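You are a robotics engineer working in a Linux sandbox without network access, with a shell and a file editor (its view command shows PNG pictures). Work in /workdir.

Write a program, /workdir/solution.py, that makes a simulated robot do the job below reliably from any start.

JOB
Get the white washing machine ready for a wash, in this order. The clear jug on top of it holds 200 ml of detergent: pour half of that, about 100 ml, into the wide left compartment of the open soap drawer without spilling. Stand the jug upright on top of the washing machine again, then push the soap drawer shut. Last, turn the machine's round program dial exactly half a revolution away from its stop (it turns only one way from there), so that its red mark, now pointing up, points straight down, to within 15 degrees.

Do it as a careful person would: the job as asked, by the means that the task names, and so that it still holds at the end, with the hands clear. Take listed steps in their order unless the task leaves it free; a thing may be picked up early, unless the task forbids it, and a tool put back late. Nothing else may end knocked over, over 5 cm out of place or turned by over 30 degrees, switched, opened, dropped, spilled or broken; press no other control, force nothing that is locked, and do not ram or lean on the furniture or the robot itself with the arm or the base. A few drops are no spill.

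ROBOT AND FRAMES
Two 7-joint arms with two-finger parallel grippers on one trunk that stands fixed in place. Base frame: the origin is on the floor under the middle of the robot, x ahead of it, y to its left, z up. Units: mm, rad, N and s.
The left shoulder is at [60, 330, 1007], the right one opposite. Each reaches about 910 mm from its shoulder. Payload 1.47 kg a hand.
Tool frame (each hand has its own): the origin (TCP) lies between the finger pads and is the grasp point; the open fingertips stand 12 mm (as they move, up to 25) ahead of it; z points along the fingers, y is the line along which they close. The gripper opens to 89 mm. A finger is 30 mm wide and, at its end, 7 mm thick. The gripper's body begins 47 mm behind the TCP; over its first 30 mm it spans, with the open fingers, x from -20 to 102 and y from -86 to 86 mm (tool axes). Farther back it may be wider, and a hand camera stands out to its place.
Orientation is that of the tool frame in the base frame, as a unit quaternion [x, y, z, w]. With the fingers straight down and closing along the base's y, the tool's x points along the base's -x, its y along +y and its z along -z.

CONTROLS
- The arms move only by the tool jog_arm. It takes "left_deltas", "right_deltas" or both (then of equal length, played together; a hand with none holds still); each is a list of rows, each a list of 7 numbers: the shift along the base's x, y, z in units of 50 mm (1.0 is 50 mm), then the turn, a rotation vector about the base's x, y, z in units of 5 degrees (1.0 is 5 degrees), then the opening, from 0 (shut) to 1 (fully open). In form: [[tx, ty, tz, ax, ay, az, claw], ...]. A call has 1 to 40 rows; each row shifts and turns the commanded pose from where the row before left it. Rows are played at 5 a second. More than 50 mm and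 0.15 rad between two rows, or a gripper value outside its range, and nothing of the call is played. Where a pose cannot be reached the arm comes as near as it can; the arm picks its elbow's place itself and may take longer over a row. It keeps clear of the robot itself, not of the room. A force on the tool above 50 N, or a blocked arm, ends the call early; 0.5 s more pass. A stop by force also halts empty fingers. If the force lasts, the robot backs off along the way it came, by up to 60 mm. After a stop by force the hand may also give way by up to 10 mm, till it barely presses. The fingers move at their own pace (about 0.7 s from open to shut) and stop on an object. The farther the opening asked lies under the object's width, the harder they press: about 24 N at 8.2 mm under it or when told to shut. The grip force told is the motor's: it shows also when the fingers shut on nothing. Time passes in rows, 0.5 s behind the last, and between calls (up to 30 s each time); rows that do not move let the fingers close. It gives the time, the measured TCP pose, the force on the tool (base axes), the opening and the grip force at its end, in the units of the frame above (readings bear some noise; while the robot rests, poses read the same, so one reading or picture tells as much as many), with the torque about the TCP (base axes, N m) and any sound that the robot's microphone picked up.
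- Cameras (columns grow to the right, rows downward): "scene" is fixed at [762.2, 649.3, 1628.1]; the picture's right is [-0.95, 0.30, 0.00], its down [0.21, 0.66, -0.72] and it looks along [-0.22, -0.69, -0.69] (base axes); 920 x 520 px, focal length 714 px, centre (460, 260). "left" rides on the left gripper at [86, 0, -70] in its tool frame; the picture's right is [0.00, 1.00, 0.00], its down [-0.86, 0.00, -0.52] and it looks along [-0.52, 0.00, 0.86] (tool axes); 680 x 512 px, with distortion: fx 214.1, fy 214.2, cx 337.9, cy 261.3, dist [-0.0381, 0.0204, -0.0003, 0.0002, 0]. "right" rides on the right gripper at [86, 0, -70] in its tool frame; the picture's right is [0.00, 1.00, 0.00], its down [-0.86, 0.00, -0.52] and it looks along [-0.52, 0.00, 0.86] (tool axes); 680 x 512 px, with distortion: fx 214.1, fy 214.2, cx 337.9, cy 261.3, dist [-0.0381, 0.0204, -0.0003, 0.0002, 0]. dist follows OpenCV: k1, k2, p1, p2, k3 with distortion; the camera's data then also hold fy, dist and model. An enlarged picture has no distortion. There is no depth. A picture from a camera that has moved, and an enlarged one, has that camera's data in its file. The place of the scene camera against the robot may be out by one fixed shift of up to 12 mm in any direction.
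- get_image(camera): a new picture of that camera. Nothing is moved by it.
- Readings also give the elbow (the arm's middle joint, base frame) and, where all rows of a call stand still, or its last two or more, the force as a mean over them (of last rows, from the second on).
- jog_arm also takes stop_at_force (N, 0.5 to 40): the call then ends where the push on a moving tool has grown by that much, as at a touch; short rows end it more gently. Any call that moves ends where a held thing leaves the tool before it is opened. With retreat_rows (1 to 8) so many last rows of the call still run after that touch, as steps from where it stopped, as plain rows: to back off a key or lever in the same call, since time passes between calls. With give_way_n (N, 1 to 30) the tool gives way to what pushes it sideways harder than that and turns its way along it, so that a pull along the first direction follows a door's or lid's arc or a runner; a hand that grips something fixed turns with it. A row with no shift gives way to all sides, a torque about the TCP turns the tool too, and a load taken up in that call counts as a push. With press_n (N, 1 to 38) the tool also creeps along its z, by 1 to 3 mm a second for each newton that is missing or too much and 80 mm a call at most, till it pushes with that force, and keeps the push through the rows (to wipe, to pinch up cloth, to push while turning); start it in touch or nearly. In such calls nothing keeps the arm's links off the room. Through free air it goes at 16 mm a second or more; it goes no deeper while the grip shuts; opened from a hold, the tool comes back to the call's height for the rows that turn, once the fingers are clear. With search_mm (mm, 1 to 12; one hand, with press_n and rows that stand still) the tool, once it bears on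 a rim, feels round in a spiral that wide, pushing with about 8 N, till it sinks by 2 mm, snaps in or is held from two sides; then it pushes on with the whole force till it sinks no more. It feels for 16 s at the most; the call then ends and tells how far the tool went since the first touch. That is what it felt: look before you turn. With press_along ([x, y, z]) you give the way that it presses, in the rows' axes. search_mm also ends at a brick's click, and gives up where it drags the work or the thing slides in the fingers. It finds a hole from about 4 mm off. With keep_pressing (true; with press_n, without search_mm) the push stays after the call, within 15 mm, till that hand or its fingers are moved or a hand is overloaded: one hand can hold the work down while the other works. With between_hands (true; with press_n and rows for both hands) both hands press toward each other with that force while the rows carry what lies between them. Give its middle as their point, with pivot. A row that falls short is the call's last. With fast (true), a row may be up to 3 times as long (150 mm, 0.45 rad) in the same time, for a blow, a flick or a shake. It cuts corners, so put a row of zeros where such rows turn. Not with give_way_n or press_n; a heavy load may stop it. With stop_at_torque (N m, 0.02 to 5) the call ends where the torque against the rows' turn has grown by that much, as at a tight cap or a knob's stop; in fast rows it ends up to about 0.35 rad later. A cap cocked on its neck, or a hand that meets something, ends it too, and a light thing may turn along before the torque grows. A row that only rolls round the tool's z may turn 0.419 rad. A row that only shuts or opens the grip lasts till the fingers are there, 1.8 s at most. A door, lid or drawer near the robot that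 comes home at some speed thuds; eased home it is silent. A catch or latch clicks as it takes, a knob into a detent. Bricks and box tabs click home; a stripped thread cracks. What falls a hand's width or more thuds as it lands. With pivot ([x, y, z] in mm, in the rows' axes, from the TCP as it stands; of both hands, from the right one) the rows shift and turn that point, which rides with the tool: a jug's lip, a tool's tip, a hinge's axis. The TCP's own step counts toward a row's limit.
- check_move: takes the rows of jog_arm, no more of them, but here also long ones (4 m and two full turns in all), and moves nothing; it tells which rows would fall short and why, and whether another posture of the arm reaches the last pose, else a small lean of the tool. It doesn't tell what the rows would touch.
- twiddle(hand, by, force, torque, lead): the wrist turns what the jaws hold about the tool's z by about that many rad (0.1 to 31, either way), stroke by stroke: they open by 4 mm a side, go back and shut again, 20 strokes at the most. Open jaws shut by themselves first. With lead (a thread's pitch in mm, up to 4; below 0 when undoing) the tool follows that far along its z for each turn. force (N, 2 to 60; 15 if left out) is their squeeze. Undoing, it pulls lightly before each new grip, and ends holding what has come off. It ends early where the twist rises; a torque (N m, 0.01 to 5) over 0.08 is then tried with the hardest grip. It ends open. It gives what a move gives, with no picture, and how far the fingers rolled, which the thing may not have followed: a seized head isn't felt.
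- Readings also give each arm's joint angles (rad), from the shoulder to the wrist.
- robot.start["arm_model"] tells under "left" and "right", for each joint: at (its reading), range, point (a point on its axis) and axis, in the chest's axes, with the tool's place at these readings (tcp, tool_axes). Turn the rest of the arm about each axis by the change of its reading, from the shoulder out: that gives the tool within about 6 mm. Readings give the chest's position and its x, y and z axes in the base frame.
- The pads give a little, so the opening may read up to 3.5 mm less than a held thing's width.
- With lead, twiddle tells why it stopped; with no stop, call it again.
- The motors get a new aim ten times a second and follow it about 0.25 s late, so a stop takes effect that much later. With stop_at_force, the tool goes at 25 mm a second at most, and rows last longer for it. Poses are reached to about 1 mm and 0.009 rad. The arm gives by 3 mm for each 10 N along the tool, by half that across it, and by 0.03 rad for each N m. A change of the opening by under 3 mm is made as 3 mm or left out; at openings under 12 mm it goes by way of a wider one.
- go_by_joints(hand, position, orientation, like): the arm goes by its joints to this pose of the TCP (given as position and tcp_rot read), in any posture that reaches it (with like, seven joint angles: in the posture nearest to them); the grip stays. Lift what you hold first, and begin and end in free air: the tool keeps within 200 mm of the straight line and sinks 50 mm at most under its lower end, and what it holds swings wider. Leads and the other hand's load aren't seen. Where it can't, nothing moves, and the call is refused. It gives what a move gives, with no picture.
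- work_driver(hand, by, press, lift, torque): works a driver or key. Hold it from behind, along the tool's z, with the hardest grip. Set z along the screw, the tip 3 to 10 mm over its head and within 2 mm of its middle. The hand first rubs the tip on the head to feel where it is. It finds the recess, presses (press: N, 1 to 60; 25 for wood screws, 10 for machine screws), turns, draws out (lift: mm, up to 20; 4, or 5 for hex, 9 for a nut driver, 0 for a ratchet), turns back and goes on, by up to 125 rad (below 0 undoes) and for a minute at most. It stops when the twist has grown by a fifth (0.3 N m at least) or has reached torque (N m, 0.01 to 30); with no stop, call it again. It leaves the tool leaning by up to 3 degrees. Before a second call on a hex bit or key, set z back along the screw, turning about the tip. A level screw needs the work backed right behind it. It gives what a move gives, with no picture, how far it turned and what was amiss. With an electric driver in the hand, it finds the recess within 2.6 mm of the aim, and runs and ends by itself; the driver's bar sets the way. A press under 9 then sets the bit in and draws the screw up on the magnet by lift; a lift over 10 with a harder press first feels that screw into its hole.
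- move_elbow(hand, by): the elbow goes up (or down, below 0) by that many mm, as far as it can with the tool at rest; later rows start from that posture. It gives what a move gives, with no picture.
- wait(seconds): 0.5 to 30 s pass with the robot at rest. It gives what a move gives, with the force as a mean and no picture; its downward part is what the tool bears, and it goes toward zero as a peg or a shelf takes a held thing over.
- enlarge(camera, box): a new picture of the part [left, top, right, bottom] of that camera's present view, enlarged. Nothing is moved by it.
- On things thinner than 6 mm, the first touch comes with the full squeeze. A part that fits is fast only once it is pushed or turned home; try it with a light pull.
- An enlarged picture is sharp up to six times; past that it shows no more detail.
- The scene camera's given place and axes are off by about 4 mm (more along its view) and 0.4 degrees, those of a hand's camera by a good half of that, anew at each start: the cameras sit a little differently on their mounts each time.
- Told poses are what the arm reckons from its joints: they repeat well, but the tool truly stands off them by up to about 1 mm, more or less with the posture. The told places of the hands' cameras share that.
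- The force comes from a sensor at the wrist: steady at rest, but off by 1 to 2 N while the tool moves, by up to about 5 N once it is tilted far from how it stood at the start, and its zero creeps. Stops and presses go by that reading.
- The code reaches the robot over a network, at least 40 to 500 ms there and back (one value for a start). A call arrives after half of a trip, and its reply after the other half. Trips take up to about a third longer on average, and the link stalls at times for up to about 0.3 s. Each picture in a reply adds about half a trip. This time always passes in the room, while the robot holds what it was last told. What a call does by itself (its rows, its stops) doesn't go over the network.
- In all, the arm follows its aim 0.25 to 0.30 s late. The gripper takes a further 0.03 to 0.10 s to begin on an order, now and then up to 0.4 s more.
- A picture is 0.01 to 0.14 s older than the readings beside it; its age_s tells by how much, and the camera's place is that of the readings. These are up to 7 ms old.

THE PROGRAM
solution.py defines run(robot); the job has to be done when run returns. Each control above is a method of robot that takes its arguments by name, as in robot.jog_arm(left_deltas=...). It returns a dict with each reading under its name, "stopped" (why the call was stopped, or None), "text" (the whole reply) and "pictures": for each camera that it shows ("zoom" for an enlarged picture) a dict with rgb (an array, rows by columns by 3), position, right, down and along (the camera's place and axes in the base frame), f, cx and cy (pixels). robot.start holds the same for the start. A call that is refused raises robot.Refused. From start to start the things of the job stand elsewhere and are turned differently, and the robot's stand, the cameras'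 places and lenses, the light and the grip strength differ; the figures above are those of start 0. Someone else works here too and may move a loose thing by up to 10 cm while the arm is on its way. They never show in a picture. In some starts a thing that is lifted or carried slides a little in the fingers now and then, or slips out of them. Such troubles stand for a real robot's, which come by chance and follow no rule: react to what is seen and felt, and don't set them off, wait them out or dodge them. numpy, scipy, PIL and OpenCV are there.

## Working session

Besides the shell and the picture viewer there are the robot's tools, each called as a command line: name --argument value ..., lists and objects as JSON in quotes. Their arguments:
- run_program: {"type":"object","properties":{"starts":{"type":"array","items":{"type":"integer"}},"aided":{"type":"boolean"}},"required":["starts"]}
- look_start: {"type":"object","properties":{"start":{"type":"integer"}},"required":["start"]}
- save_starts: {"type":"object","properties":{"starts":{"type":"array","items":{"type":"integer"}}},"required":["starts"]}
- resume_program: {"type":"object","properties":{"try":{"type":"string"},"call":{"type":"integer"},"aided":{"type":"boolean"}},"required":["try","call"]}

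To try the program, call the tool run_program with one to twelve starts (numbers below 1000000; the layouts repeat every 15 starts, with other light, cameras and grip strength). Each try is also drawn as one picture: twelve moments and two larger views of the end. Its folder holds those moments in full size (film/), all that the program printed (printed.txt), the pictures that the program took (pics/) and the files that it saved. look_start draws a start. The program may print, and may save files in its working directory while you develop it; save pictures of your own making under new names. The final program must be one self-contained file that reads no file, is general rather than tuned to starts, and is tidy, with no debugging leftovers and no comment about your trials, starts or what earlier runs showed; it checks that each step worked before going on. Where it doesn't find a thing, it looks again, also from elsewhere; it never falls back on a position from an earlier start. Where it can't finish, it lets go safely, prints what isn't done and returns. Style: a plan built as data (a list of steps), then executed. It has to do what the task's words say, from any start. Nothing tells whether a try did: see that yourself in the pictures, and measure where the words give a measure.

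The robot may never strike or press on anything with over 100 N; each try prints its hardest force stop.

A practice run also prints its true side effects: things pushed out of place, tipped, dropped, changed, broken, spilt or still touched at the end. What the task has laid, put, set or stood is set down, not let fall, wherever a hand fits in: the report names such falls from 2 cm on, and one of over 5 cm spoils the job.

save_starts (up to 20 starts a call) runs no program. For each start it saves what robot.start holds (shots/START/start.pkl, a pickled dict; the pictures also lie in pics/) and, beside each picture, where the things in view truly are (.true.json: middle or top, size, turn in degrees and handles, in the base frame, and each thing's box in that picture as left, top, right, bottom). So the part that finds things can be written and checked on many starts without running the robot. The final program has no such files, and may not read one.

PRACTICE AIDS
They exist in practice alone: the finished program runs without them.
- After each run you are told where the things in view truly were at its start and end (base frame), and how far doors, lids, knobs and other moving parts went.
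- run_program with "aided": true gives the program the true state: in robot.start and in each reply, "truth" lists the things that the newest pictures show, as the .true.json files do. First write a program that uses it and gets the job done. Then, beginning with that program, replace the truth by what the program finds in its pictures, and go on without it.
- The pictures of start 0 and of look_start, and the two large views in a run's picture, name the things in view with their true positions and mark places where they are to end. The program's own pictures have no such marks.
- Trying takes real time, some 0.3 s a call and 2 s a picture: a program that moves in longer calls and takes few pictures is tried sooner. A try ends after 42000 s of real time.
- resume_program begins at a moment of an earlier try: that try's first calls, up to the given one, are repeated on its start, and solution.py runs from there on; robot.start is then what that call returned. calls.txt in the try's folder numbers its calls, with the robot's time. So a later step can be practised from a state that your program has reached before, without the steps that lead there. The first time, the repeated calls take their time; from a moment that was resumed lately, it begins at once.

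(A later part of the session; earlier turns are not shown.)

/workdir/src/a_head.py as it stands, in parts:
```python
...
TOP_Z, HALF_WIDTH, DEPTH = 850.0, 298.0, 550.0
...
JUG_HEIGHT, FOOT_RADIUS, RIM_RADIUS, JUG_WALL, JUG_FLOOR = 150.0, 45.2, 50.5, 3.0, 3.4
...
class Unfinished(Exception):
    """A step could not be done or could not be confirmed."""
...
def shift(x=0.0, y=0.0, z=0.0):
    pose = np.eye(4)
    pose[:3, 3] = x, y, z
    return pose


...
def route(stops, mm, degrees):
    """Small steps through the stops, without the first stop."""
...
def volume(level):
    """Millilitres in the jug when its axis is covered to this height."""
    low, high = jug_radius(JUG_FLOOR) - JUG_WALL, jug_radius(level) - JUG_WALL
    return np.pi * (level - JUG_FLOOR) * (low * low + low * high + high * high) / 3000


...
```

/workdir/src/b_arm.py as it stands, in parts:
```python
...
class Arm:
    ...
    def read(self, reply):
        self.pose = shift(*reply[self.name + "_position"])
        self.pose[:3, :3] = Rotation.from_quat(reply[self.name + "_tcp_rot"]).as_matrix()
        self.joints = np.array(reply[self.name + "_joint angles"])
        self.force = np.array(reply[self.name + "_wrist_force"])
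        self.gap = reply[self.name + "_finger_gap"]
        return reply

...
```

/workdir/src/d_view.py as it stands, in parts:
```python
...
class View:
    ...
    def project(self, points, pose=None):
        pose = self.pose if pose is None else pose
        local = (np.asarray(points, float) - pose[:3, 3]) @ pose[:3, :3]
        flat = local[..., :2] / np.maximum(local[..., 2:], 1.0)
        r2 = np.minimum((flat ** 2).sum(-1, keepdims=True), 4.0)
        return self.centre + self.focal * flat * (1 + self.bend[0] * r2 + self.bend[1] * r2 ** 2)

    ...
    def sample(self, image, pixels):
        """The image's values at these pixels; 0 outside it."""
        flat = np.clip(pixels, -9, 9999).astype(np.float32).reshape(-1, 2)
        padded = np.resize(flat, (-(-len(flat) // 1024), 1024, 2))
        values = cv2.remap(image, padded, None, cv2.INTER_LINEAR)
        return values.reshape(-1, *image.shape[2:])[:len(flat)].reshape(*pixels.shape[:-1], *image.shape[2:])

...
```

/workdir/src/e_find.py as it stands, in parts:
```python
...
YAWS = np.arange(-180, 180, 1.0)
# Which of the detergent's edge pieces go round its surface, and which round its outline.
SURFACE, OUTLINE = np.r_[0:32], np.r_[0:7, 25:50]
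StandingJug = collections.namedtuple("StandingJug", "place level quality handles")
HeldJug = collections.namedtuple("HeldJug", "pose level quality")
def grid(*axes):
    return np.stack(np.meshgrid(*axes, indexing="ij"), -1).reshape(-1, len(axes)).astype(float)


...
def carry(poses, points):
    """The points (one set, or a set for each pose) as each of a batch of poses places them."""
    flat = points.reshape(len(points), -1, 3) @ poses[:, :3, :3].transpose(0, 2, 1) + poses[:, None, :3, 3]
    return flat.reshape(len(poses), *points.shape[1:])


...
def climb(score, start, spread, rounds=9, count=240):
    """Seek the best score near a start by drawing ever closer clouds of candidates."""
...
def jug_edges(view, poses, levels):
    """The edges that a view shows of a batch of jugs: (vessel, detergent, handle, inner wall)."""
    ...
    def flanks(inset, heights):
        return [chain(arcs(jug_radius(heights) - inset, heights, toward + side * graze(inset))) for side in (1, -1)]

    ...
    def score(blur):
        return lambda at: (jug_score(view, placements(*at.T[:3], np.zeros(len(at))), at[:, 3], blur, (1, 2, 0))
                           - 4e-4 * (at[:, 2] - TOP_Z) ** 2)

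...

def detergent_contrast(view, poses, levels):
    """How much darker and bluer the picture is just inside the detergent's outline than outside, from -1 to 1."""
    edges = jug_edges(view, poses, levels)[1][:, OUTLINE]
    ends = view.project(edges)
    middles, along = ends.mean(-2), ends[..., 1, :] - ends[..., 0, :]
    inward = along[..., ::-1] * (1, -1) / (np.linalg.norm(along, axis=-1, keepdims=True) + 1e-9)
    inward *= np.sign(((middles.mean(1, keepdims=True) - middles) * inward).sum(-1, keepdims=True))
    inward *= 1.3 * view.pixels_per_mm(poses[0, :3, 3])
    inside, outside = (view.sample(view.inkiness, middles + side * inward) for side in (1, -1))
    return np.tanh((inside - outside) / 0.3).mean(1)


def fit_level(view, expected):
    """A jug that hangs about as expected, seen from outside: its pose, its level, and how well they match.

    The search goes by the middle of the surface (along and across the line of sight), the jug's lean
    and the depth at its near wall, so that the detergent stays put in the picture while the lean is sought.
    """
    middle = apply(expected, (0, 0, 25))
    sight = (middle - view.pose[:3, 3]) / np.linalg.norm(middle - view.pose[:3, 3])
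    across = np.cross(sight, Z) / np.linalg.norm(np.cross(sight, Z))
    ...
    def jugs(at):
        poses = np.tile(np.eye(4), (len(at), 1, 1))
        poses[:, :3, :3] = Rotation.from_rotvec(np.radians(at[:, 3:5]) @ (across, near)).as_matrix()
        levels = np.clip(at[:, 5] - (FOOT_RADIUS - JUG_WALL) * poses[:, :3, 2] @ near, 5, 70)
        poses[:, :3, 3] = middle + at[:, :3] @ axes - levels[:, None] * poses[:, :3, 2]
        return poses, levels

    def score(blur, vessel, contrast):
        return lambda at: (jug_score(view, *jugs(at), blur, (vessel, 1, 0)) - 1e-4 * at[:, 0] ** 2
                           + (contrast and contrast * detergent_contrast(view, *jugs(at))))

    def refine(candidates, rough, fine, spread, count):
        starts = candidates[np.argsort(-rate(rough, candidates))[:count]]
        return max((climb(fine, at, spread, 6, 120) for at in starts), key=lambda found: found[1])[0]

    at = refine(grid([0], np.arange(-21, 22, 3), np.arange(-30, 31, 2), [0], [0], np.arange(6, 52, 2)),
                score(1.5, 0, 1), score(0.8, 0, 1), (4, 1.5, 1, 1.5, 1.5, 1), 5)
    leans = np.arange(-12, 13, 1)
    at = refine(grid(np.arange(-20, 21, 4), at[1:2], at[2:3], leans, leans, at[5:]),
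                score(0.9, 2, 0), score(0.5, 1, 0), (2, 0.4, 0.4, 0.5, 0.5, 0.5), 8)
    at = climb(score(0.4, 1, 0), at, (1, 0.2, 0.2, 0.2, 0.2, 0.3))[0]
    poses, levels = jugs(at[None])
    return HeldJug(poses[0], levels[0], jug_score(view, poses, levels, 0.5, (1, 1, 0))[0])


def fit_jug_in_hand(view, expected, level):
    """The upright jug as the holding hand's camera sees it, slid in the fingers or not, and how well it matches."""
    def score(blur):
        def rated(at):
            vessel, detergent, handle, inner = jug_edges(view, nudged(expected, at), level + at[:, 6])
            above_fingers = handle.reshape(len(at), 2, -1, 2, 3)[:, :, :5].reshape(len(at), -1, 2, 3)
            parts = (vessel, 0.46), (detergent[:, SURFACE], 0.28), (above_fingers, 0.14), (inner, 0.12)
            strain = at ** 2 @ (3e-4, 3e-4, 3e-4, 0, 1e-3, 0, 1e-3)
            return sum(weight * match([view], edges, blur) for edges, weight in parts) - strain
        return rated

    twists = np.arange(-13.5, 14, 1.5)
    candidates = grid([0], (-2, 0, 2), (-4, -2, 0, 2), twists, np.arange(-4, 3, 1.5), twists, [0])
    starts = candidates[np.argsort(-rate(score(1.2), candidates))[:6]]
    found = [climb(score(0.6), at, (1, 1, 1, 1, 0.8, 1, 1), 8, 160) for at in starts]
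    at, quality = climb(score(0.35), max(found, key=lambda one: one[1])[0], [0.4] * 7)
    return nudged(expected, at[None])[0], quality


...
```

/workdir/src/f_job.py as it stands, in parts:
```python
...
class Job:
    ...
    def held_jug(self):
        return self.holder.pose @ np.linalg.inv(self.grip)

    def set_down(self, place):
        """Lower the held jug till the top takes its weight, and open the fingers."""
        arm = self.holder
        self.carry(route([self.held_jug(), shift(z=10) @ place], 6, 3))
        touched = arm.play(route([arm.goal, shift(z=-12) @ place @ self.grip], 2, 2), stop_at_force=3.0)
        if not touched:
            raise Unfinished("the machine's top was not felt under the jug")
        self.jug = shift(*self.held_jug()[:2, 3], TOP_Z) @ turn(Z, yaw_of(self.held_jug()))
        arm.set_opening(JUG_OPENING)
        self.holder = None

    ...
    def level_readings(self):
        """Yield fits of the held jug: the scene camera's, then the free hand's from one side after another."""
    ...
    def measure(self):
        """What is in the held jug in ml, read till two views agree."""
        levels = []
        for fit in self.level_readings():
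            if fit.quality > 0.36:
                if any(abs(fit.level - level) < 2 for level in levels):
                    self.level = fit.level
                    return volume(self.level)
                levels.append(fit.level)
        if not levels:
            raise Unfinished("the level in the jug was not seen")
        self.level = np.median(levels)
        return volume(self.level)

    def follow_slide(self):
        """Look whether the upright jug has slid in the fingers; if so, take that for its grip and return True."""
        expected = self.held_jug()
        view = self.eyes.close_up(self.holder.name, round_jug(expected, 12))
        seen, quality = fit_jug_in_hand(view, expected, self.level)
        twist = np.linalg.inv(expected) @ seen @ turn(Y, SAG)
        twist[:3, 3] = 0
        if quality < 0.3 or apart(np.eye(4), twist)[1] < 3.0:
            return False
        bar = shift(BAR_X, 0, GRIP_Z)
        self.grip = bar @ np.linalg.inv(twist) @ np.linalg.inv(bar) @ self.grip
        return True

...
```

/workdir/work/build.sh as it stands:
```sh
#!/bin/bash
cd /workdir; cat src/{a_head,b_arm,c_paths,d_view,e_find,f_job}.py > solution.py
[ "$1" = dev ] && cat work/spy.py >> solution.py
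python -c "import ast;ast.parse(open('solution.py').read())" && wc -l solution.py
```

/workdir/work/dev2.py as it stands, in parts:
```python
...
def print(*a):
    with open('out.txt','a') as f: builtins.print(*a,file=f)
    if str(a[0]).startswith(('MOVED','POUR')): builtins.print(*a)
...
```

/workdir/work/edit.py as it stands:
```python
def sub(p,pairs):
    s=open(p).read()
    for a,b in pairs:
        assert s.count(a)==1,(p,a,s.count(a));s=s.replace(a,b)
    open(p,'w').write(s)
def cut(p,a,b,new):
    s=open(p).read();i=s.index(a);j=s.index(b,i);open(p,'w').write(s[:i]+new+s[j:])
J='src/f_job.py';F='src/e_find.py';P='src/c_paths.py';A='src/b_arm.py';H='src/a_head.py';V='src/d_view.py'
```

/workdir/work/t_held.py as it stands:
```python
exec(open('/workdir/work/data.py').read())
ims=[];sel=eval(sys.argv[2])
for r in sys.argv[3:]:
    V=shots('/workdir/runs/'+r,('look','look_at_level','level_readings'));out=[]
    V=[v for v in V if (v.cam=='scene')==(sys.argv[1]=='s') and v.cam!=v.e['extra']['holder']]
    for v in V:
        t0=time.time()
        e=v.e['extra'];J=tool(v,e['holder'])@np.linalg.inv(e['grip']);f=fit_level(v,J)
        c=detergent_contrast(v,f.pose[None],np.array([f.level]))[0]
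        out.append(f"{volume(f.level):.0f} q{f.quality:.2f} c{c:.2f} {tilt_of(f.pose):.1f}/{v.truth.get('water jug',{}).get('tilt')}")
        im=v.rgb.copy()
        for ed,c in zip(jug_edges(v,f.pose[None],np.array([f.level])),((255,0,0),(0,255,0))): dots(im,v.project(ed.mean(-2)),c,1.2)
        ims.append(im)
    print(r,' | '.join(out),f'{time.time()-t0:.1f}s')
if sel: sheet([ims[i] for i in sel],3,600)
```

View /tmp/t.png

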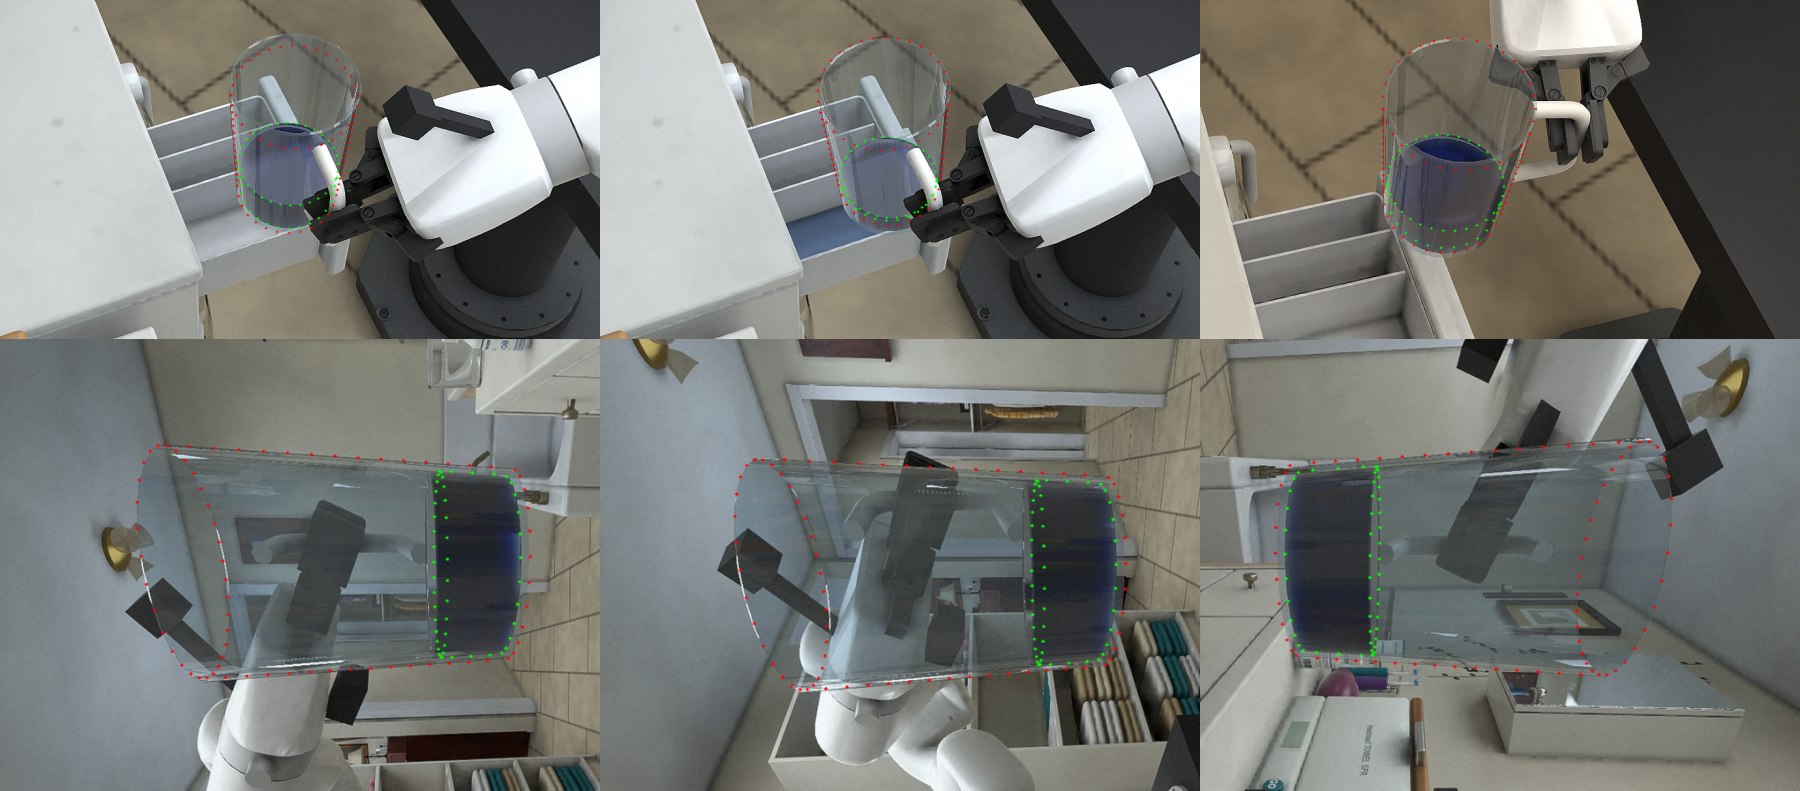

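```bash
cd /workdir; python - <<'E'
exec(open('work/edit.py').read())
cut(F,'def detergent_contrast','def fit_level','''def detergent_contrast(view, poses, levels):
    """How much darker and bluer the picture is just inside the detergent's outline than outside, from -1 to 1.

    At the top the change may come at the far edge of the surface or, where that mirrors, at its near edge.
    """
    middles = jug_edges(view, poses, levels)[1].mean(-2)
    floor, far, near = (np.zeros(3) + side * poses[:, None, :3, 2] for side in (1, -1, -1))
    steps = []
    for part, inward in ((FLOOR, floor), (FAR, far), (NEAR, near), (FLANKS, None)):
        points = middles[:, part]
        if inward is None:
            inward = points.mean(1, keepdims=True) - points
            inward /= np.linalg.norm(inward, axis=-1, keepdims=True)
        inside, outside = (view.sample(view.inkiness, view.project(points + mm * inward)) for mm in (1.3, -1.3))
        steps.append(np.tanh((inside - outside) / 0.3).mean(1))
    return 0.4 * steps[0] + 0.4 * np.maximum(steps[1], steps[2]) + 0.2 * steps[3]


''')
sub(F,[("# Which of the detergent's edge pieces go round its surface, and which round its outline.\nSURFACE, OUTLINE = np.r_[0:32], np.r_[0:7, 25:50]","# The detergent's edge pieces: round its surface, the far and the near part of that, along its floor and its flanks.\nSURFACE, FAR, NEAR, FLOOR, FLANKS = np.r_[0:32], np.r_[0:6, 26:32], np.r_[10:22], np.r_[33:43], np.r_[44:50]"),
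("""    at = climb(score(0.4, 1, 0), at, (1, 0.2, 0.2, 0.2, 0.2, 0.3))[0]
""","""    fuller = np.r_[axes @ Z, 0, 0, 1]
    at = refine(at + np.arange(-12, 12.1, 0.5)[:, None] * fuller,
                score(0.5, 0.5, 0.1), score(0.4, 1, 0.1), (1.5, 0.3, 0.3, 0.4, 0.4, 0.4), 6)
    at = climb(score(0.4, 1, 0), at, (1, 0.2, 0.2, 0.2, 0.2, 0.3))[0]
""")])
E
R="020_start0 020_start1 016_start0 016_start7 022_start15 022_start18 022_start22 022_start28"; python work/t_held.py w "()" $R & python work/t_held.py s "()" $R > /tmp/s.txt; wait; echo; cat /tmp/s.txt
```

```text
020_start0 196 q0.60 c0.83 7.9/6 | 139 q0.58 c0.80 5.7/6 | 87 q0.54 c0.91 6.4/9 | 53 q0.54 c0.94 9.0/9 | 43 q0.46 c0.81 5.9/9 2.1s
020_start1 202 q0.62 c0.81 1.4/1 | 155 q0.66 c0.80 1.0/1 | 124 q0.64 c0.73 1.7/1 | 97 q0.69 c0.74 1.2/1 | 76 q0.66 c0.80 1.5/1 2.3s
016_start0 200 q0.57 c0.84 2.0/2 | 195 q0.62 c0.82 7.0/7 | 32 q0.57 c0.84 1.7/1 2.3s
016_start7 204 q0.43 c0.73 3.7/4 | 170 q0.44 c0.73 7.1/6 | 112 q0.48 c0.71 5.2/5 2.3s
022_start15 203 q0.64 c0.95 6.0/5 | 203 q0.57 c0.94 6.1/5 | 128 q0.59 c0.91 1.1/1 | 100 q0.59 c0.89 3.9/3 2.4s
022_start18 200 q0.50 c0.87 1.9/1 | 201 q0.46 c0.85 4.5/1 | 203 q0.53 c0.87 1.5/1 | 102 q0.46 c0.84 6.3/5 | 104 q0.53 c0.84 5.4/5 2.5s
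022_start22 201 q0.46 c0.87 2.4/1 | 200 q0.50 c0.85 1.0/1 | 101 q0.47 c0.89 1.8/3 2.4s
022_start28 204 q0.70 c0.94 2.2/2 | 114 q0.72 c0.93 1.5/1 | 101 q0.68 c0.92 1.3/1 2.4s

020_start0 208 q0.53 c0.60 5.7/6 | 143 q0.53 c0.58 5.5/6 | 43 q0.49 c0.33 9.0/9 | 57 q0.49 c0.46 8.2/9 | 40 q0.47 c0.35 8.2/9 2.2s
020_start1 207 q0.59 c0.86 0.6/1 | 156 q0.58 c0.86 1.1/1 | 127 q0.60 c0.86 1.2/1 | 99 q0.61 c0.87 1.0/1 | 78 q0.62 c0.89 1.2/1 2.2s
016_start0 210 q0.51 c0.63 1.4/2 | 207 q0.49 c0.58 7.1/7 | 40 q0.52 c0.74 0.7/1 2.3s
016_start7 198 q0.62 c0.60 4.2/4 | 161 q0.56 c0.56 6.0/6 | 119 q0.54 c0.62 4.9/5 2.4s
022_start15 205 q0.60 c0.64 5.2/5 | 123 q0.58 c0.63 1.7/1 | 102 q0.55 c0.68 3.3/3 2.5s
022_start18 233 q0.46 c0.48 1.4/1 | 9 q0.42 c0.14 8.9/5 2.4s
022_start22 203 q0.65 c0.46 0.6/1 | 102 q0.64 c0.49 2.3/3 2.3s
022_start28 211 q0.57 c0.70 1.5/1 | 116 q0.58 c0.75 1.5/1 | 105 q0.59 c0.76 1.1/1 2.4s
```

```bash
cd /workdir; python - <<'E'
exec(open('work/edit.py').read())
cut(F,"    leans = np.arange(-12, 13, 1)","def fit_jug_in_hand",'''    leans, fuller = np.arange(-12, 13, 1), np.arange(-12, 12.1, 0.5)[:, None] * np.r_[axes @ Z, 0, 0, 1]
    for _ in range(2):
        at = refine(np.vstack([at, grid(np.arange(-20, 21, 4), at[1:2], at[2:3], leans, leans, at[5:])]),
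                    score(0.9, 2, 0), score(0.5, 1, 0), (2, 0.5, 0.5, 0.5, 0.5, 0.6), 7)
        at = refine(at + fuller, score(0.5, 0.5, 0.1), score(0.4, 1, 0.1), (1.5, 0.3, 0.3, 0.4, 0.4, 0.4), 4)
    at = climb(score(0.4, 1, 0), at, (1, 0.2, 0.2, 0.2, 0.2, 0.3))[0]
    poses, levels = jugs(at[None])
    return HeldJug(poses[0], levels[0], score(0.5, 1, 1)(at[None])[0] / 2)


''')
cut(F,"    middles = jug_edges(view, poses, levels)[1].mean(-2)","def fit_level",'''    middles, up = jug_edges(view, poses, levels)[1].mean(-2), poses[:, None, :3, 2]

    def step(part, inward):
        inside, outside = (view.project(middles[:, part] + mm * inward) for mm in (1.3, -1.3))
        return np.tanh((view.sample(view.inkiness, inside) - view.sample(view.inkiness, outside)) / 0.3).mean(1)

    across = (middles[:, FLANKS].mean(1, keepdims=True) - middles[:, FLANKS]) / FOOT_RADIUS
    return 0.4 * step(FLOOR, up) + 0.4 * np.maximum(step(FAR, -up), step(NEAR, -up)) + 0.2 * step(FLANKS, across)


''')
cut(J,'        levels = []\n        for fit in self.level_readings','    def follow_slide','''        fits = []
        for fit in filter(lambda fit: fit.quality > 0.5, self.level_readings()):
            if any(abs(fit.level - other.level) < 2 for other in fits):
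                fits = [fit]
                break
            fits.append(fit)
        if not fits:
            raise Unfinished("the level in the jug was not seen")
        self.level = max(fits, key=lambda fit: fit.quality).level
        return volume(self.level)

''')
sub(J,[("quality < 0.3 or","quality < 0.27 or"),
("""        self.carry(route([self.held_jug(), shift(z=10) @ place], 6, 3))
""","""        height = np.clip(self.held_jug()[2, 3] - TOP_Z, 10, 22)
        self.carry(route([self.held_jug(), shift(z=height) @ place], 6, 3))
""")])
E
R="020_start0 016_start7 022_start18"; python work/t_held.py w "()" $R & python work/t_held.py s "()" $R > /tmp/s.txt; wait; echo; cat /tmp/s.txt; work/build.sh dev
cat > work/rep.py <<'E'
import sys,glob,re
for r in sorted(glob.glob('/workdir/runs/'+sys.argv[1]+'_*'),key=lambda p:int(p.split('start')[1])):
    o=[]
    for l in open(r+'/out.txt'):
        w=l.split()
        g=lambda p:re.search(p,l).group(1)
        if ' fit_level ' in l: o.append(g(r'ml (\S+)')+'q'+g(r'q0\.(\d+)'))
        elif ' measure ' in l: o.append('='+g(r'measure +(\d+)'))
        elif ' drain ' in l: o.append('TIP'+g(r'\((\S+)\)'))
        elif ' follow_slide  True' in l: o.append('slid')
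        elif 'fit_jug_in_hand' in l: o.append('h'+g(r'tilt (\S+),')+'q'+g(r', 0\.(\d+)\)'))
        elif 'take_hold  False' in l: o.append('MISS')
        elif 'turn_jug' in l and '>>' not in l and 'swing' not in l and 'REFUSED' not in l: o.append('turned')
        elif 'REFUSED' in l: o.append('refused')
        elif 'set down at' in l: o.append('down'+g(r'at \[.*? +(\S+) *\]'))
        elif 'mark_angle' in l: o.append('m'+w[-1])
        elif 'fit_dial' in l: o.append('dq'+g(r', (\S+)\)'))
        elif 'seen_slide' in l: o.append('slide'+w[-1])
        elif 'detergent_in' in l: o.append('blue'+w[-1])
        elif 'see_jug  None' in l: o.append('NOJUG')
        elif '>>' in l and 'click' not in l and 'as much as was asked' not in l: o.append('['+' '.join(w[1:])[:90]+']')
        elif 'END' in l: o.append('t'+w[2])
    print(r.split('_start')[1]+':',' '.join(o))
E
python work/rep.py 022
```

```text
020_start0 196 q0.71 c0.83 7.9/6 | 139 q0.69 c0.80 5.7/6 | 87 q0.72 c0.89 6.4/9 | 53 q0.73 c0.93 9.7/9 | 39 q0.64 c0.82 6.6/9 3.1s
016_start7 204 q0.57 c0.73 3.7/4 | 155 q0.57 c0.68 6.1/6 | 112 q0.59 c0.70 5.2/5 2.6s
022_start18 200 q0.68 c0.87 1.9/1 | 201 q0.65 c0.85 4.5/1 | 203 q0.70 c0.87 1.5/1 | 102 q0.62 c0.75 5.6/5 | 101 q0.69 c0.88 5.7/5 2.8s

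020_start0 208 q0.56 c0.60 5.7/6 | 143 q0.56 c0.58 5.5/6 | 43 q0.41 c0.33 9.0/9 | 57 q0.48 c0.46 8.2/9 | 40 q0.41 c0.35 8.2/9 3.0s
016_start7 182 q0.44 c0.38 5.1/4 | 161 q0.56 c0.56 6.0/6 | 119 q0.58 c0.62 4.9/5 2.6s
022_start18 240 q0.47 c0.49 0.4/1 | 9 q0.26 c0.14 8.9/5 2.7s
1394 solution.py
15: 158q54 203q64 203q57 =202 h5.5q39 slid TIP79.15 123q58 129q59 =128 h0.8q35 TIP81.06 102q55 100q59 =100 h2.6q35 h6.4q40 slid down4.16 blue0.92 slide-2.00 dq1.04 m-0.10 dq1.00 m88.09 dq1.02 m180.00 t296.4
18: down3.64 turned 252q44 174q36 172q38 203q52 =202 h0.7q44 TIP79.15 9q42 102q50 104q53 =104 h4.2q43 slid h2.1q47 down7.39 blue0.96 slide-3.00 dq1.06 m-0.06 dq1.00 m87.63 dq1.04 m179.43 t327.0
22: 222q59 201q46 200q50 =199 h0.5q38 TIP79.37 102q64 101q47 =101 h1.9q36 h1.9q41 down4.78 blue0.86 slide0.00 dq1.00 m-0.50 dq0.91 m87.81 dq0.93 m179.65 t275.3
28: down-0.51 turned 209q50 204q70 =204 h0.7q38 TIP79.01 116q58 114q72 =113 h0.5q41 TIP79.60 94q55 101q68 =100 h1.0q39 h0.8q40 down0.25 blue0.96 slide-1.00 dq0.85 m4.93 dq0.93 m87.28 dq0.95 m179.45 t310.2
```

run_program --starts '[31,32,34,35,36,38,39,40,41,42,44,45]'

```text
start 31: the program ran to its end; ended at 372 s after 122 calls; force stops 0; side effects: none; picture: runs/023_start31/film.png
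truly, at the start (base frame, mm): water jug middle [735.0, 48.0, 925.0], turned 133.0 degrees; washing machine soap drawer middle [537.0, 85.0, 770.0], slid to 160.0 (shut 0.0, open 200.0); washing machine top top [895.0, -100.0, 850.0], turned -90.0 degrees; washing machine program dial middle [606.0, -95.0, 776.0], turned to 0.0 degrees (shut 0.0, open 315.0); washing machine power button middle [614.0, -250.0, 760.0], slid to -0.0 (shut 0.0, open 2.0)
truly, at the end (base frame, mm): water jug middle [735.0, 50.0, 925.0], turned 133.0 degrees; washing machine soap drawer middle [697.0, 85.0, 770.0], slid to 0.0 (shut 0.0, open 200.0); washing machine top top [895.0, -100.0, 850.0], turned -90.0 degrees; washing machine program dial middle [606.0, -95.0, 776.0], turned to 179.5 degrees (shut 0.0, open 315.0)
truly, parts that move: washing machine soap drawer slides from 0 (shut) to 200 (open) mm: 160 at the start, 0 to 160 on the way, 0 at the end; washing machine program dial turns from 0 (shut) to 315 (open) degrees: 0 at the start, 0 to 179.5 on the way, 179.5 at the end; washing machine power button slides from 0 (shut) to 2 (open) mm: -0 at the start, -0 to -0 on the way, -0 at the end; small spray bottle trigger turns from 0 (shut) to 20 (open) degrees: -0 at the start, -0 to -0 on the way, -0 at the end; towel warmer button slides from 0 (shut) to 3 (open) mm: -0 at the start, -0 to -0 on the way, -0 at the end; towel warmer lid turns from 0 (shut) to 95 (open) degrees: -0 at the start, -0 to -0 on the way, -0 at the end; washing machine start button slides from 0 (shut) to 2 (open) mm: -0 at the start, -0 to -0 on the way, -0 at the end; washing machine door turns from 0 (shut) to 130 (open) degrees: 0 at the start, 0 to 0 on the way, 0 at the end
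About 100 ml of 200 ml were poured.
The washing machine is ready.

start 32: the program ran to its end; ended at 240 s after 96 calls; force stops 0; side effects: none; picture: runs/023_start32/film.png
truly, at the start (base frame, mm): water jug middle [758.0, 55.0, 925.0], turned 113.0 degrees; washing machine soap drawer middle [487.0, 85.0, 770.0], slid to 160.0 (shut 0.0, open 200.0); washing machine top top [845.0, -100.0, 850.0], turned -90.0 degrees; washing machine program dial middle [556.0, -95.0, 776.0], turned to 0.0 degrees (shut 0.0, open 315.0); washing machine power button middle [564.0, -250.0, 760.0], slid to -0.0 (shut 0.0, open 2.0)
truly, at the end (base frame, mm): water jug middle [758.0, 55.0, 925.0], turned 113.0 degrees; washing machine soap drawer middle [647.0, 85.0, 770.0], slid to -0.0 (shut 0.0, open 200.0); washing machine top top [845.0, -100.0, 850.0], turned -90.0 degrees; washing machine program dial middle [556.0, -95.0, 776.0], turned to 179.7 degrees (shut 0.0, open 315.0)
truly, parts that move: washing machine soap drawer slides from 0 (shut) to 200 (open) mm: 160 at the start, -0 to 160 on the way, -0 at the end; washing machine program dial turns from 0 (shut) to 315 (open) degrees: 0 at the start, 0 to 179.7 on the way, 179.7 at the end; washing machine power button slides from 0 (shut) to 2 (open) mm: -0 at the start, -0 to -0 on the way, -0 at the end; small spray bottle trigger turns from 0 (shut) to 20 (open) degrees: -0 at the start, -0 to -0 on the way, -0 at the end; towel warmer button slides from 0 (shut) to 3 (open) mm: -0 at the start, -0 to -0 on the way, -0 at the end; towel warmer lid turns from 0 (shut) to 95 (open) degrees: -0 at the start, -0 to -0 on the way, -0 at the end; bath counter top right drawer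 slides from 0 (shut) to 376 (open) mm: 0 at the start, 0 to 0 on the way, 0 at the end; washing machine start button slides from 0 (shut) to 2 (open) mm: -0 at the start, -0 to -0 on the way, -0 at the end
About 95 ml of 201 ml were poured.
The washing machine is ready.

start 34: the program ran to its end; ended at 169 s after 62 calls; force stops 0; side effects: none; picture: runs/023_start34/film.png
truly, at the start (base frame, mm): water jug middle [626.0, -30.0, 925.0], turned 42.0 degrees; washing machine soap drawer middle [437.0, 36.0, 770.0], slid to 160.0 (shut 0.0, open 200.0); washing machine top top [795.0, -150.0, 850.0], turned -90.0 degrees; washing machine program dial middle [506.0, -145.0, 776.0], turned to 0.0 degrees (shut 0.0, open 315.0); towel warmer button middle [682.0, 300.0, 868.0], slid to -0.0 (shut 0.0, open 3.0)
truly, at the end (base frame, mm): water jug middle [626.0, -30.0, 925.0], turned 42.0 degrees; washing machine soap drawer middle [437.0, 36.0, 770.0], slid to 160.0 (shut 0.0, open 200.0); washing machine top top [795.0, -150.0, 850.0], turned -90.0 degrees; washing machine program dial middle [506.0, -145.0, 776.0], turned to 0.0 degrees (shut 0.0, open 315.0)
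truly, parts that move: washing machine soap drawer slides from 0 (shut) to 200 (open) mm: 160 at the start, 160 to 160 on the way, 160 at the end; washing machine program dial turns from 0 (shut) to 315 (open) degrees: 0 at the start, 0 to 0 on the way, 0 at the end; towel warmer button slides from 0 (shut) to 3 (open) mm: -0 at the start, -0 to -0 on the way, -0 at the end; small spray bottle trigger turns from 0 (shut) to 20 (open) degrees: -0 at the start, -0 to -0 on the way, -0 at the end; towel warmer lid turns from 0 (shut) to 95 (open) degrees: -0 at the start, -0 to -0 on the way, -0 at the end; washing machine power button slides from 0 (shut) to 2 (open) mm: -0 at the start, -0 to -0 on the way, -0 at the end; washing machine start button slides from 0 (shut) to 2 (open) mm: -0 at the start, -0 to -0 on the way, -0 at the end
About 94 ml of 202 ml were poured.
Stopped: the right hand did not get where it was sent (out of reach). Not done: shut the soap drawer; turn the dial half a revolution; move the hands clear.
The hands could not be cleared: the right hand did not get where it was sent (out of reach).

start 35: the program ran to its end; ended at 285 s after 126 calls; force stops 0; side effects: none; picture: runs/023_start35/film.png
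truly, at the start (base frame, mm): water jug middle [645.0, -111.0, 925.0], turned 148.0 degrees; washing machine soap drawer middle [487.0, 35.0, 770.0], slid to 160.0 (shut 0.0, open 200.0); washing machine top top [845.0, -150.0, 850.0], turned -90.0 degrees; washing machine program dial middle [556.0, -145.0, 776.0], turned to 0.0 degrees (shut 0.0, open 315.0); washing machine power button middle [564.0, -300.0, 760.0], slid to -0.0 (shut 0.0, open 2.0)
truly, at the end (base frame, mm): water jug middle [642.0, -109.0, 925.0], turned 147.0 degrees; washing machine soap drawer middle [647.0, 35.0, 770.0], slid to -0.0 (shut 0.0, open 200.0); washing machine top top [845.0, -150.0, 850.0], turned -90.0 degrees; washing machine program dial middle [556.0, -145.0, 776.0], turned to 179.8 degrees (shut 0.0, open 315.0)
truly, parts that move: washing machine soap drawer slides from 0 (shut) to 200 (open) mm: 160 at the start, -0 to 160 on the way, -0 at the end; washing machine program dial turns from 0 (shut) to 315 (open) degrees: 0 at the start, 0 to 179.8 on the way, 179.8 at the end; washing machine power button slides from 0 (shut) to 2 (open) mm: -0 at the start, -0 to -0 on the way, -0 at the end; small spray bottle trigger turns from 0 (shut) to 20 (open) degrees: -0 at the start, -0 to -0 on the way, -0 at the end; washing machine start button slides from 0 (shut) to 2 (open) mm: -0 at the start, -0 to -0 on the way, -0 at the end; towel warmer button slides from 0 (shut) to 3 (open) mm: -0 at the start, -0 to -0 on the way, -0 at the end; washing machine door turns from 0 (shut) to 130 (open) degrees: 0 at the start, 0 to 0 on the way, 0 at the end
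About 119 ml of 204 ml were poured.
The washing machine is ready.

start 36: the program ran to its end; ended at 268 s after 100 calls; force stops 0; side effects: none; picture: runs/023_start36/film.png
truly, at the start (base frame, mm): water jug middle [757.0, 104.0, 925.0], turned -170.0 degrees; washing machine soap drawer middle [537.0, 136.0, 770.0], slid to 160.0 (shut 0.0, open 200.0); washing machine top top [895.0, -50.0, 850.0], turned -90.0 degrees; washing machine program dial middle [606.0, -45.0, 776.0], turned to 0.0 degrees (shut 0.0, open 315.0); washing machine power button middle [614.0, -200.0, 760.0], slid to -0.0 (shut 0.0, open 2.0); washing machine start button middle [614.0, -305.0, 760.0], slid to -0.0 (shut 0.0, open 2.0); sponge middle [850.0, -100.0, 866.0]
truly, at the end (base frame, mm): water jug middle [754.0, 105.0, 925.0], turned -170.0 degrees; washing machine soap drawer middle [697.0, 136.0, 770.0], slid to -0.0 (shut 0.0, open 200.0); washing machine top top [895.0, -50.0, 850.0], turned -90.0 degrees; washing machine program dial middle [606.0, -45.0, 776.0], turned to 180.5 degrees (shut 0.0, open 315.0)
truly, parts that move: washing machine soap drawer slides from 0 (shut) to 200 (open) mm: 160 at the start, -0 to 160 on the way, -0 at the end; washing machine program dial turns from 0 (shut) to 315 (open) degrees: 0 at the start, 0 to 180.5 on the way, 180.5 at the end; washing machine power button slides from 0 (shut) to 2 (open) mm: -0 at the start, -0 to -0 on the way, -0 at the end; washing machine start button slides from 0 (shut) to 2 (open) mm: -0 at the start, -0 to -0 on the way, -0 at the end; small spray bottle trigger turns from 0 (shut) to 20 (open) degrees: -0 at the start, -0 to -0 on the way, -0 at the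 end; towel warmer button slides from 0 (shut) to 3 (open) mm: -0 at the start, -0 to -0 on the way, -0 at the end; washing machine door turns from 0 (shut) to 130 (open) degrees: 0 at the start, 0 to 0 on the way, 0 at the end
About 93 ml of 203 ml were poured.
The washing machine is ready.

start 38: the program ran to its end; ended at 276 s after 110 calls; force stops 0; side effects: none; picture: runs/023_start38/film.png
truly, at the start (base frame, mm): water jug middle [783.0, 21.0, 925.0], turned -86.0 degrees; washing machine soap drawer middle [487.0, 85.0, 770.0], slid to 160.0 (shut 0.0, open 200.0); washing machine top top [845.0, -100.0, 850.0], turned -90.0 degrees; washing machine program dial middle [556.0, -95.0, 776.0], turned to 0.0 degrees (shut 0.0, open 315.0); washing machine power button middle [564.0, -250.0, 760.0], slid to -0.0 (shut 0.0, open 2.0); washing machine start button middle [564.0, -355.0, 760.0], slid to -0.0 (shut 0.0, open 2.0)
truly, at the end (base frame, mm): water jug middle [784.0, 20.0, 925.0], turned -85.0 degrees; washing machine soap drawer middle [647.0, 85.0, 770.0], slid to -0.0 (shut 0.0, open 200.0); washing machine top top [845.0, -100.0, 850.0], turned -90.0 degrees; washing machine program dial middle [556.0, -95.0, 776.0], turned to 179.7 degrees (shut 0.0, open 315.0)
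truly, parts that move: washing machine soap drawer slides from 0 (shut) to 200 (open) mm: 160 at the start, -0 to 160 on the way, -0 at the end; washing machine program dial turns from 0 (shut) to 315 (open) degrees: 0 at the start, 0 to 179.7 on the way, 179.7 at the end; washing machine power button slides from 0 (shut) to 2 (open) mm: -0 at the start, -0 to -0 on the way, -0 at the end; washing machine start button slides from 0 (shut) to 2 (open) mm: -0 at the start, -0 to -0 on the way, -0 at the end; small spray bottle trigger turns from 0 (shut) to 20 (open) degrees: -0 at the start, -0 to -0 on the way, -0 at the end; towel warmer button slides from 0 (shut) to 3 (open) mm: -0 at the start, -0 to -0 on the way, -0 at the end; washing machine door turns from 0 (shut) to 130 (open) degrees: 0 at the start, 0 to 0 on the way, 0 at the end
About 105 ml of 203 ml were poured.
The washing machine is ready.

start 39: the program ran to its end; ended at 236 s after 100 calls; force stops 0; side effects: none; picture: runs/023_start39/film.png
truly, at the start (base frame, mm): water jug middle [777.0, 64.0, 925.0], turned 108.0 degrees; washing machine soap drawer middle [537.0, 85.0, 770.0], slid to 160.0 (shut 0.0, open 200.0); washing machine top top [895.0, -100.0, 850.0], turned -90.0 degrees; washing machine program dial middle [606.0, -95.0, 776.0], turned to 0.0 degrees (shut 0.0, open 315.0)
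truly, at the end (base frame, mm): water jug middle [776.0, 67.0, 925.0], turned 106.0 degrees; washing machine soap drawer middle [697.0, 85.0, 770.0], slid to -0.0 (shut 0.0, open 200.0); washing machine top top [895.0, -100.0, 850.0], turned -90.0 degrees; washing machine program dial middle [606.0, -95.0, 776.0], turned to 179.7 degrees (shut 0.0, open 315.0)
truly, parts that move: washing machine soap drawer slides from 0 (shut) to 200 (open) mm: 160 at the start, -0 to 160 on the way, -0 at the end; washing machine program dial turns from 0 (shut) to 315 (open) degrees: 0 at the start, 0 to 179.7 on the way, 179.7 at the end; small spray bottle trigger turns from 0 (shut) to 20 (open) degrees: -0 at the start, -0 to -0 on the way, -0 at the end; towel warmer button slides from 0 (shut) to 3 (open) mm: -0 at the start, -0 to -0 on the way, -0 at the end; towel warmer lid turns from 0 (shut) to 95 (open) degrees: -0 at the start, -0 to -0 on the way, -0 at the end; washing machine power button slides from 0 (shut) to 2 (open) mm: -0 at the start, -0 to -0 on the way, -0 at the end; bath counter top right drawer slides from 0 (shut) to 376 (open) mm: 0 at the start, 0 to 0 on the way, 0 at the end; washing machine start button slides from 0 (shut) to 2 (open) mm: -0 at the start, -0 to -0 on the way, -0 at the end
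About 96 ml of 201 ml were poured.
The washing machine is ready.

start 40: the program ran to its end; ended at 223 s after 96 calls; force stops 0; side effects: none; picture: runs/023_start40/film.png
truly, at the start (base frame, mm): water jug middle [813.0, -48.0, 925.0], turned 82.0 degrees; washing machine soap drawer middle [537.0, 35.0, 770.0], slid to 160.0 (shut 0.0, open 200.0); washing machine top top [895.0, -150.0, 850.0], turned -90.0 degrees; washing machine program dial middle [606.0, -145.0, 776.0], turned to 0.0 degrees (shut 0.0, open 315.0); washing machine power button middle [614.0, -300.0, 760.0], slid to -0.0 (shut 0.0, open 2.0); washing machine start button middle [614.0, -405.0, 760.0], slid to -0.0 (shut 0.0, open 2.0)
truly, at the end (base frame, mm): water jug middle [817.0, -47.0, 925.0], turned 77.0 degrees; washing machine soap drawer middle [697.0, 35.0, 770.0], slid to -0.0 (shut 0.0, open 200.0); washing machine top top [895.0, -150.0, 850.0], turned -90.0 degrees; washing machine program dial middle [606.0, -145.0, 776.0], turned to 179.8 degrees (shut 0.0, open 315.0)
truly, parts that move: washing machine soap drawer slides from 0 (shut) to 200 (open) mm: 160 at the start, -0 to 160 on the way, -0 at the end; washing machine program dial turns from 0 (shut) to 315 (open) degrees: 0 at the start, 0 to 179.8 on the way, 179.8 at the end; washing machine power button slides from 0 (shut) to 2 (open) mm: -0 at the start, -0 to -0 on the way, -0 at the end; washing machine start button slides from 0 (shut) to 2 (open) mm: -0 at the start, -0 to -0 on the way, -0 at the end; small spray bottle trigger turns from 0 (shut) to 20 (open) degrees: -0 at the start, -0 to -0 on the way, -0 at the end; towel warmer button slides from 0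 (shut) to 3 (open) mm: -0 at the start, -0 to -0 on the way, -0 at the end; towel warmer lid turns from 0 (shut) to 95 (open) degrees: -0 at the start, -0 to -0 on the way, -0 at the end; washing machine door turns from 0 (shut) to 130 (open) degrees: 0 at the start, 0 to 0 on the way, 0 at the end
About 94 ml of 201 ml were poured.
The washing machine is ready.

start 41: the program ran to its end; ended at 266 s after 100 calls; force stops 0; side effects: none; picture: runs/023_start41/film.png
truly, at the start (base frame, mm): water jug middle [733.0, 54.0, 925.0], turned 85.0 degrees; washing machine soap drawer middle [487.0, 135.0, 770.0], slid to 160.0 (shut 0.0, open 200.0); washing machine top top [845.0, -50.0, 850.0], turned -90.0 degrees; washing machine program dial middle [556.0, -45.0, 776.0], turned to 0.0 degrees (shut 0.0, open 315.0); towel warmer button middle [732.0, 400.0, 868.0], slid to -0.0 (shut 0.0, open 3.0)
truly, at the end (base frame, mm): water jug middle [733.0, 54.0, 925.0], turned 85.0 degrees; washing machine soap drawer middle [647.0, 135.0, 770.0], slid to -0.0 (shut 0.0, open 200.0); washing machine top top [845.0, -50.0, 850.0], turned -90.0 degrees; washing machine program dial middle [556.0, -45.0, 776.0], turned to 180.4 degrees (shut 0.0, open 315.0)
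truly, parts that move: washing machine soap drawer slides from 0 (shut) to 200 (open) mm: 160 at the start, -0 to 160 on the way, -0 at the end; washing machine program dial turns from 0 (shut) to 315 (open) degrees: 0 at the start, 0 to 180.4 on the way, 180.4 at the end; towel warmer button slides from 0 (shut) to 3 (open) mm: -0 at the start, -0 to -0 on the way, -0 at the end; small spray bottle trigger turns from 0 (shut) to 20 (open) degrees: -0 at the start, -0 to -0 on the way, -0 at the end; towel warmer lid turns from 0 (shut) to 95 (open) degrees: -0 at the start, -0 to -0 on the way, -0 at the end; washing machine power button slides from 0 (shut) to 2 (open) mm: -0 at the start, -0 to -0 on the way, -0 at the end; washing machine start button slides from 0 (shut) to 2 (open) mm: -0 at the start, -0 to -0 on the way, -0 at the end; washing machine door turns from 0 (shut) to 130 (open) degrees: 0 at the start, 0 to 0 on the way, 0 at the end
About 93 ml of 201 ml were poured.
The washing machine is ready.

start 42: the program ran to its end; ended at 258 s after 102 calls; force stops 0; side effects: none; picture: runs/023_start42/film.png
truly, at the start (base frame, mm): water jug middle [762.0, 48.0, 925.0], turned -72.0 degrees; washing machine soap drawer middle [487.0, 85.0, 770.0], slid to 160.0 (shut 0.0, open 200.0); washing machine top top [845.0, -100.0, 850.0], turned -90.0 degrees; washing machine program dial middle [556.0, -95.0, 776.0], turned to 0.0 degrees (shut 0.0, open 315.0); washing machine power button middle [564.0, -250.0, 760.0], slid to -0.0 (shut 0.0, open 2.0)
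truly, at the end (base frame, mm): water jug middle [766.0, 49.0, 925.0], turned -72.0 degrees; washing machine soap drawer middle [647.0, 85.0, 770.0], slid to -0.0 (shut 0.0, open 200.0); washing machine top top [845.0, -100.0, 850.0], turned -90.0 degrees; washing machine program dial middle [556.0, -95.0, 776.0], turned to 179.9 degrees (shut 0.0, open 315.0)
truly, parts that move: washing machine soap drawer slides from 0 (shut) to 200 (open) mm: 160 at the start, -0 to 160 on the way, -0 at the end; washing machine program dial turns from 0 (shut) to 315 (open) degrees: 0 at the start, 0 to 179.9 on the way, 179.9 at the end; washing machine power button slides from 0 (shut) to 2 (open) mm: -0 at the start, -0 to -0 on the way, -0 at the end; small spray bottle trigger turns from 0 (shut) to 20 (open) degrees: -0 at the start, -0 to -0 on the way, -0 at the end; washing machine start button slides from 0 (shut) to 2 (open) mm: -0 at the start, -0 to -0 on the way, -0 at the end; towel warmer button slides from 0 (shut) to 3 (open) mm: -0 at the start, -0 to -0 on the way, -0 at the end; washing machine door turns from 0 (shut) to 130 (open) degrees: 0 at the start, 0 to 0 on the way, 0 at the end
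About 128 ml of 199 ml were poured.
The washing machine is ready.

start 44: the program ran to its end; ended at 233 s after 100 calls; force stops 0; side effects: none; picture: runs/023_start44/film.png
truly, at the start (base frame, mm): water jug middle [673.0, 104.0, 925.0], turned 129.0 degrees; washing machine soap drawer middle [437.0, 135.0, 770.0], slid to 160.0 (shut 0.0, open 200.0); washing machine top top [795.0, -50.0, 850.0], turned -90.0 degrees; washing machine program dial middle [506.0, -45.0, 776.0], turned to 0.0 degrees (shut 0.0, open 315.0); washing machine power button middle [514.0, -200.0, 760.0], slid to -0.0 (shut 0.0, open 2.0); towel warmer button middle [682.0, 400.0, 868.0], slid to -0.0 (shut 0.0, open 3.0); washing machine start button middle [514.0, -305.0, 760.0], slid to -0.0 (shut 0.0, open 2.0); sponge middle [750.0, -100.0, 866.0]
truly, at the end (base frame, mm): water jug middle [671.0, 102.0, 925.0], turned 132.0 degrees; washing machine soap drawer middle [597.0, 135.0, 770.0], slid to 0.0 (shut 0.0, open 200.0); washing machine top top [795.0, -50.0, 850.0], turned -90.0 degrees; washing machine program dial middle [506.0, -45.0, 776.0], turned to 180.2 degrees (shut 0.0, open 315.0)
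truly, parts that move: washing machine soap drawer slides from 0 (shut) to 200 (open) mm: 160 at the start, -0 to 160 on the way, 0 at the end; washing machine program dial turns from 0 (shut) to 315 (open) degrees: 0 at the start, 0 to 180.2 on the way, 180.2 at the end; washing machine power button slides from 0 (shut) to 2 (open) mm: -0 at the start, -0 to -0 on the way, -0 at the end; towel warmer button slides from 0 (shut) to 3 (open) mm: -0 at the start, -0 to -0 on the way, -0 at the end; washing machine start button slides from 0 (shut) to 2 (open) mm: -0 at the start, -0 to -0 on the way, -0 at the end; small spray bottle trigger turns from 0 (shut) to 20 (open) degrees: -0 at the start, -0 to -0 on the way, -0 at the end; towel warmer lid turns from 0 (shut) to 95 (open) degrees: -0 at the start, -0 to -0 on the way, -0 at the end; washing machine door turns from 0 (shut) to 130 (open) degrees: 0 at the start, 0 to 0 on the way, 0 at the end
About 98 ml of 200 ml were poured.
The washing machine is ready.

start 45: the program ran to its end; ended at 246 s after 100 calls; force stops 0; side effects: none; picture: runs/023_start45/film.png
truly, at the start (base frame, mm): water jug middle [816.0, 8.0, 925.0], turned -177.0 degrees; washing machine soap drawer middle [537.0, 35.0, 770.0], slid to 160.0 (shut 0.0, open 200.0); washing machine top top [895.0, -150.0, 850.0], turned -90.0 degrees; washing machine program dial middle [606.0, -145.0, 776.0], turned to 0.0 degrees (shut 0.0, open 315.0)
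truly, at the end (base frame, mm): water jug middle [816.0, 8.0, 925.0], turned -177.0 degrees; washing machine soap drawer middle [697.0, 35.0, 770.0], slid to -0.0 (shut 0.0, open 200.0); washing machine top top [895.0, -150.0, 850.0], turned -90.0 degrees; washing machine program dial middle [606.0, -145.0, 776.0], turned to 179.7 degrees (shut 0.0, open 315.0)
truly, parts that move: washing machine soap drawer slides from 0 (shut) to 200 (open) mm: 160 at the start, -0 to 160 on the way, -0 at the end; washing machine program dial turns from 0 (shut) to 315 (open) degrees: 0 at the start, 0 to 179.7 on the way, 179.7 at the end; small spray bottle trigger turns from 0 (shut) to 20 (open) degrees: -0 at the start, -0 to -0 on the way, -0 at the end; washing machine power button slides from 0 (shut) to 2 (open) mm: -0 at the start, -0 to -0 on the way, -0 at the end; towel warmer button slides from 0 (shut) to 3 (open) mm: -0 at the start, -0 to -0 on the way, -0 at the end; washing machine start button slides from 0 (shut) to 2 (open) mm: -0 at the start, -0 to -0 on the way, -0 at the end; towel warmer lid turns from 0 (shut) to 95 (open) degrees: -0 at the start, -0 to -0 on the way, -0 at the end; washing machine door turns from 0 (shut) to 130 (open) degrees: 0 at the start, 0 to 0 on the way, 0 at the end
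About 95 ml of 203 ml were poured.
The washing machine is ready.
```

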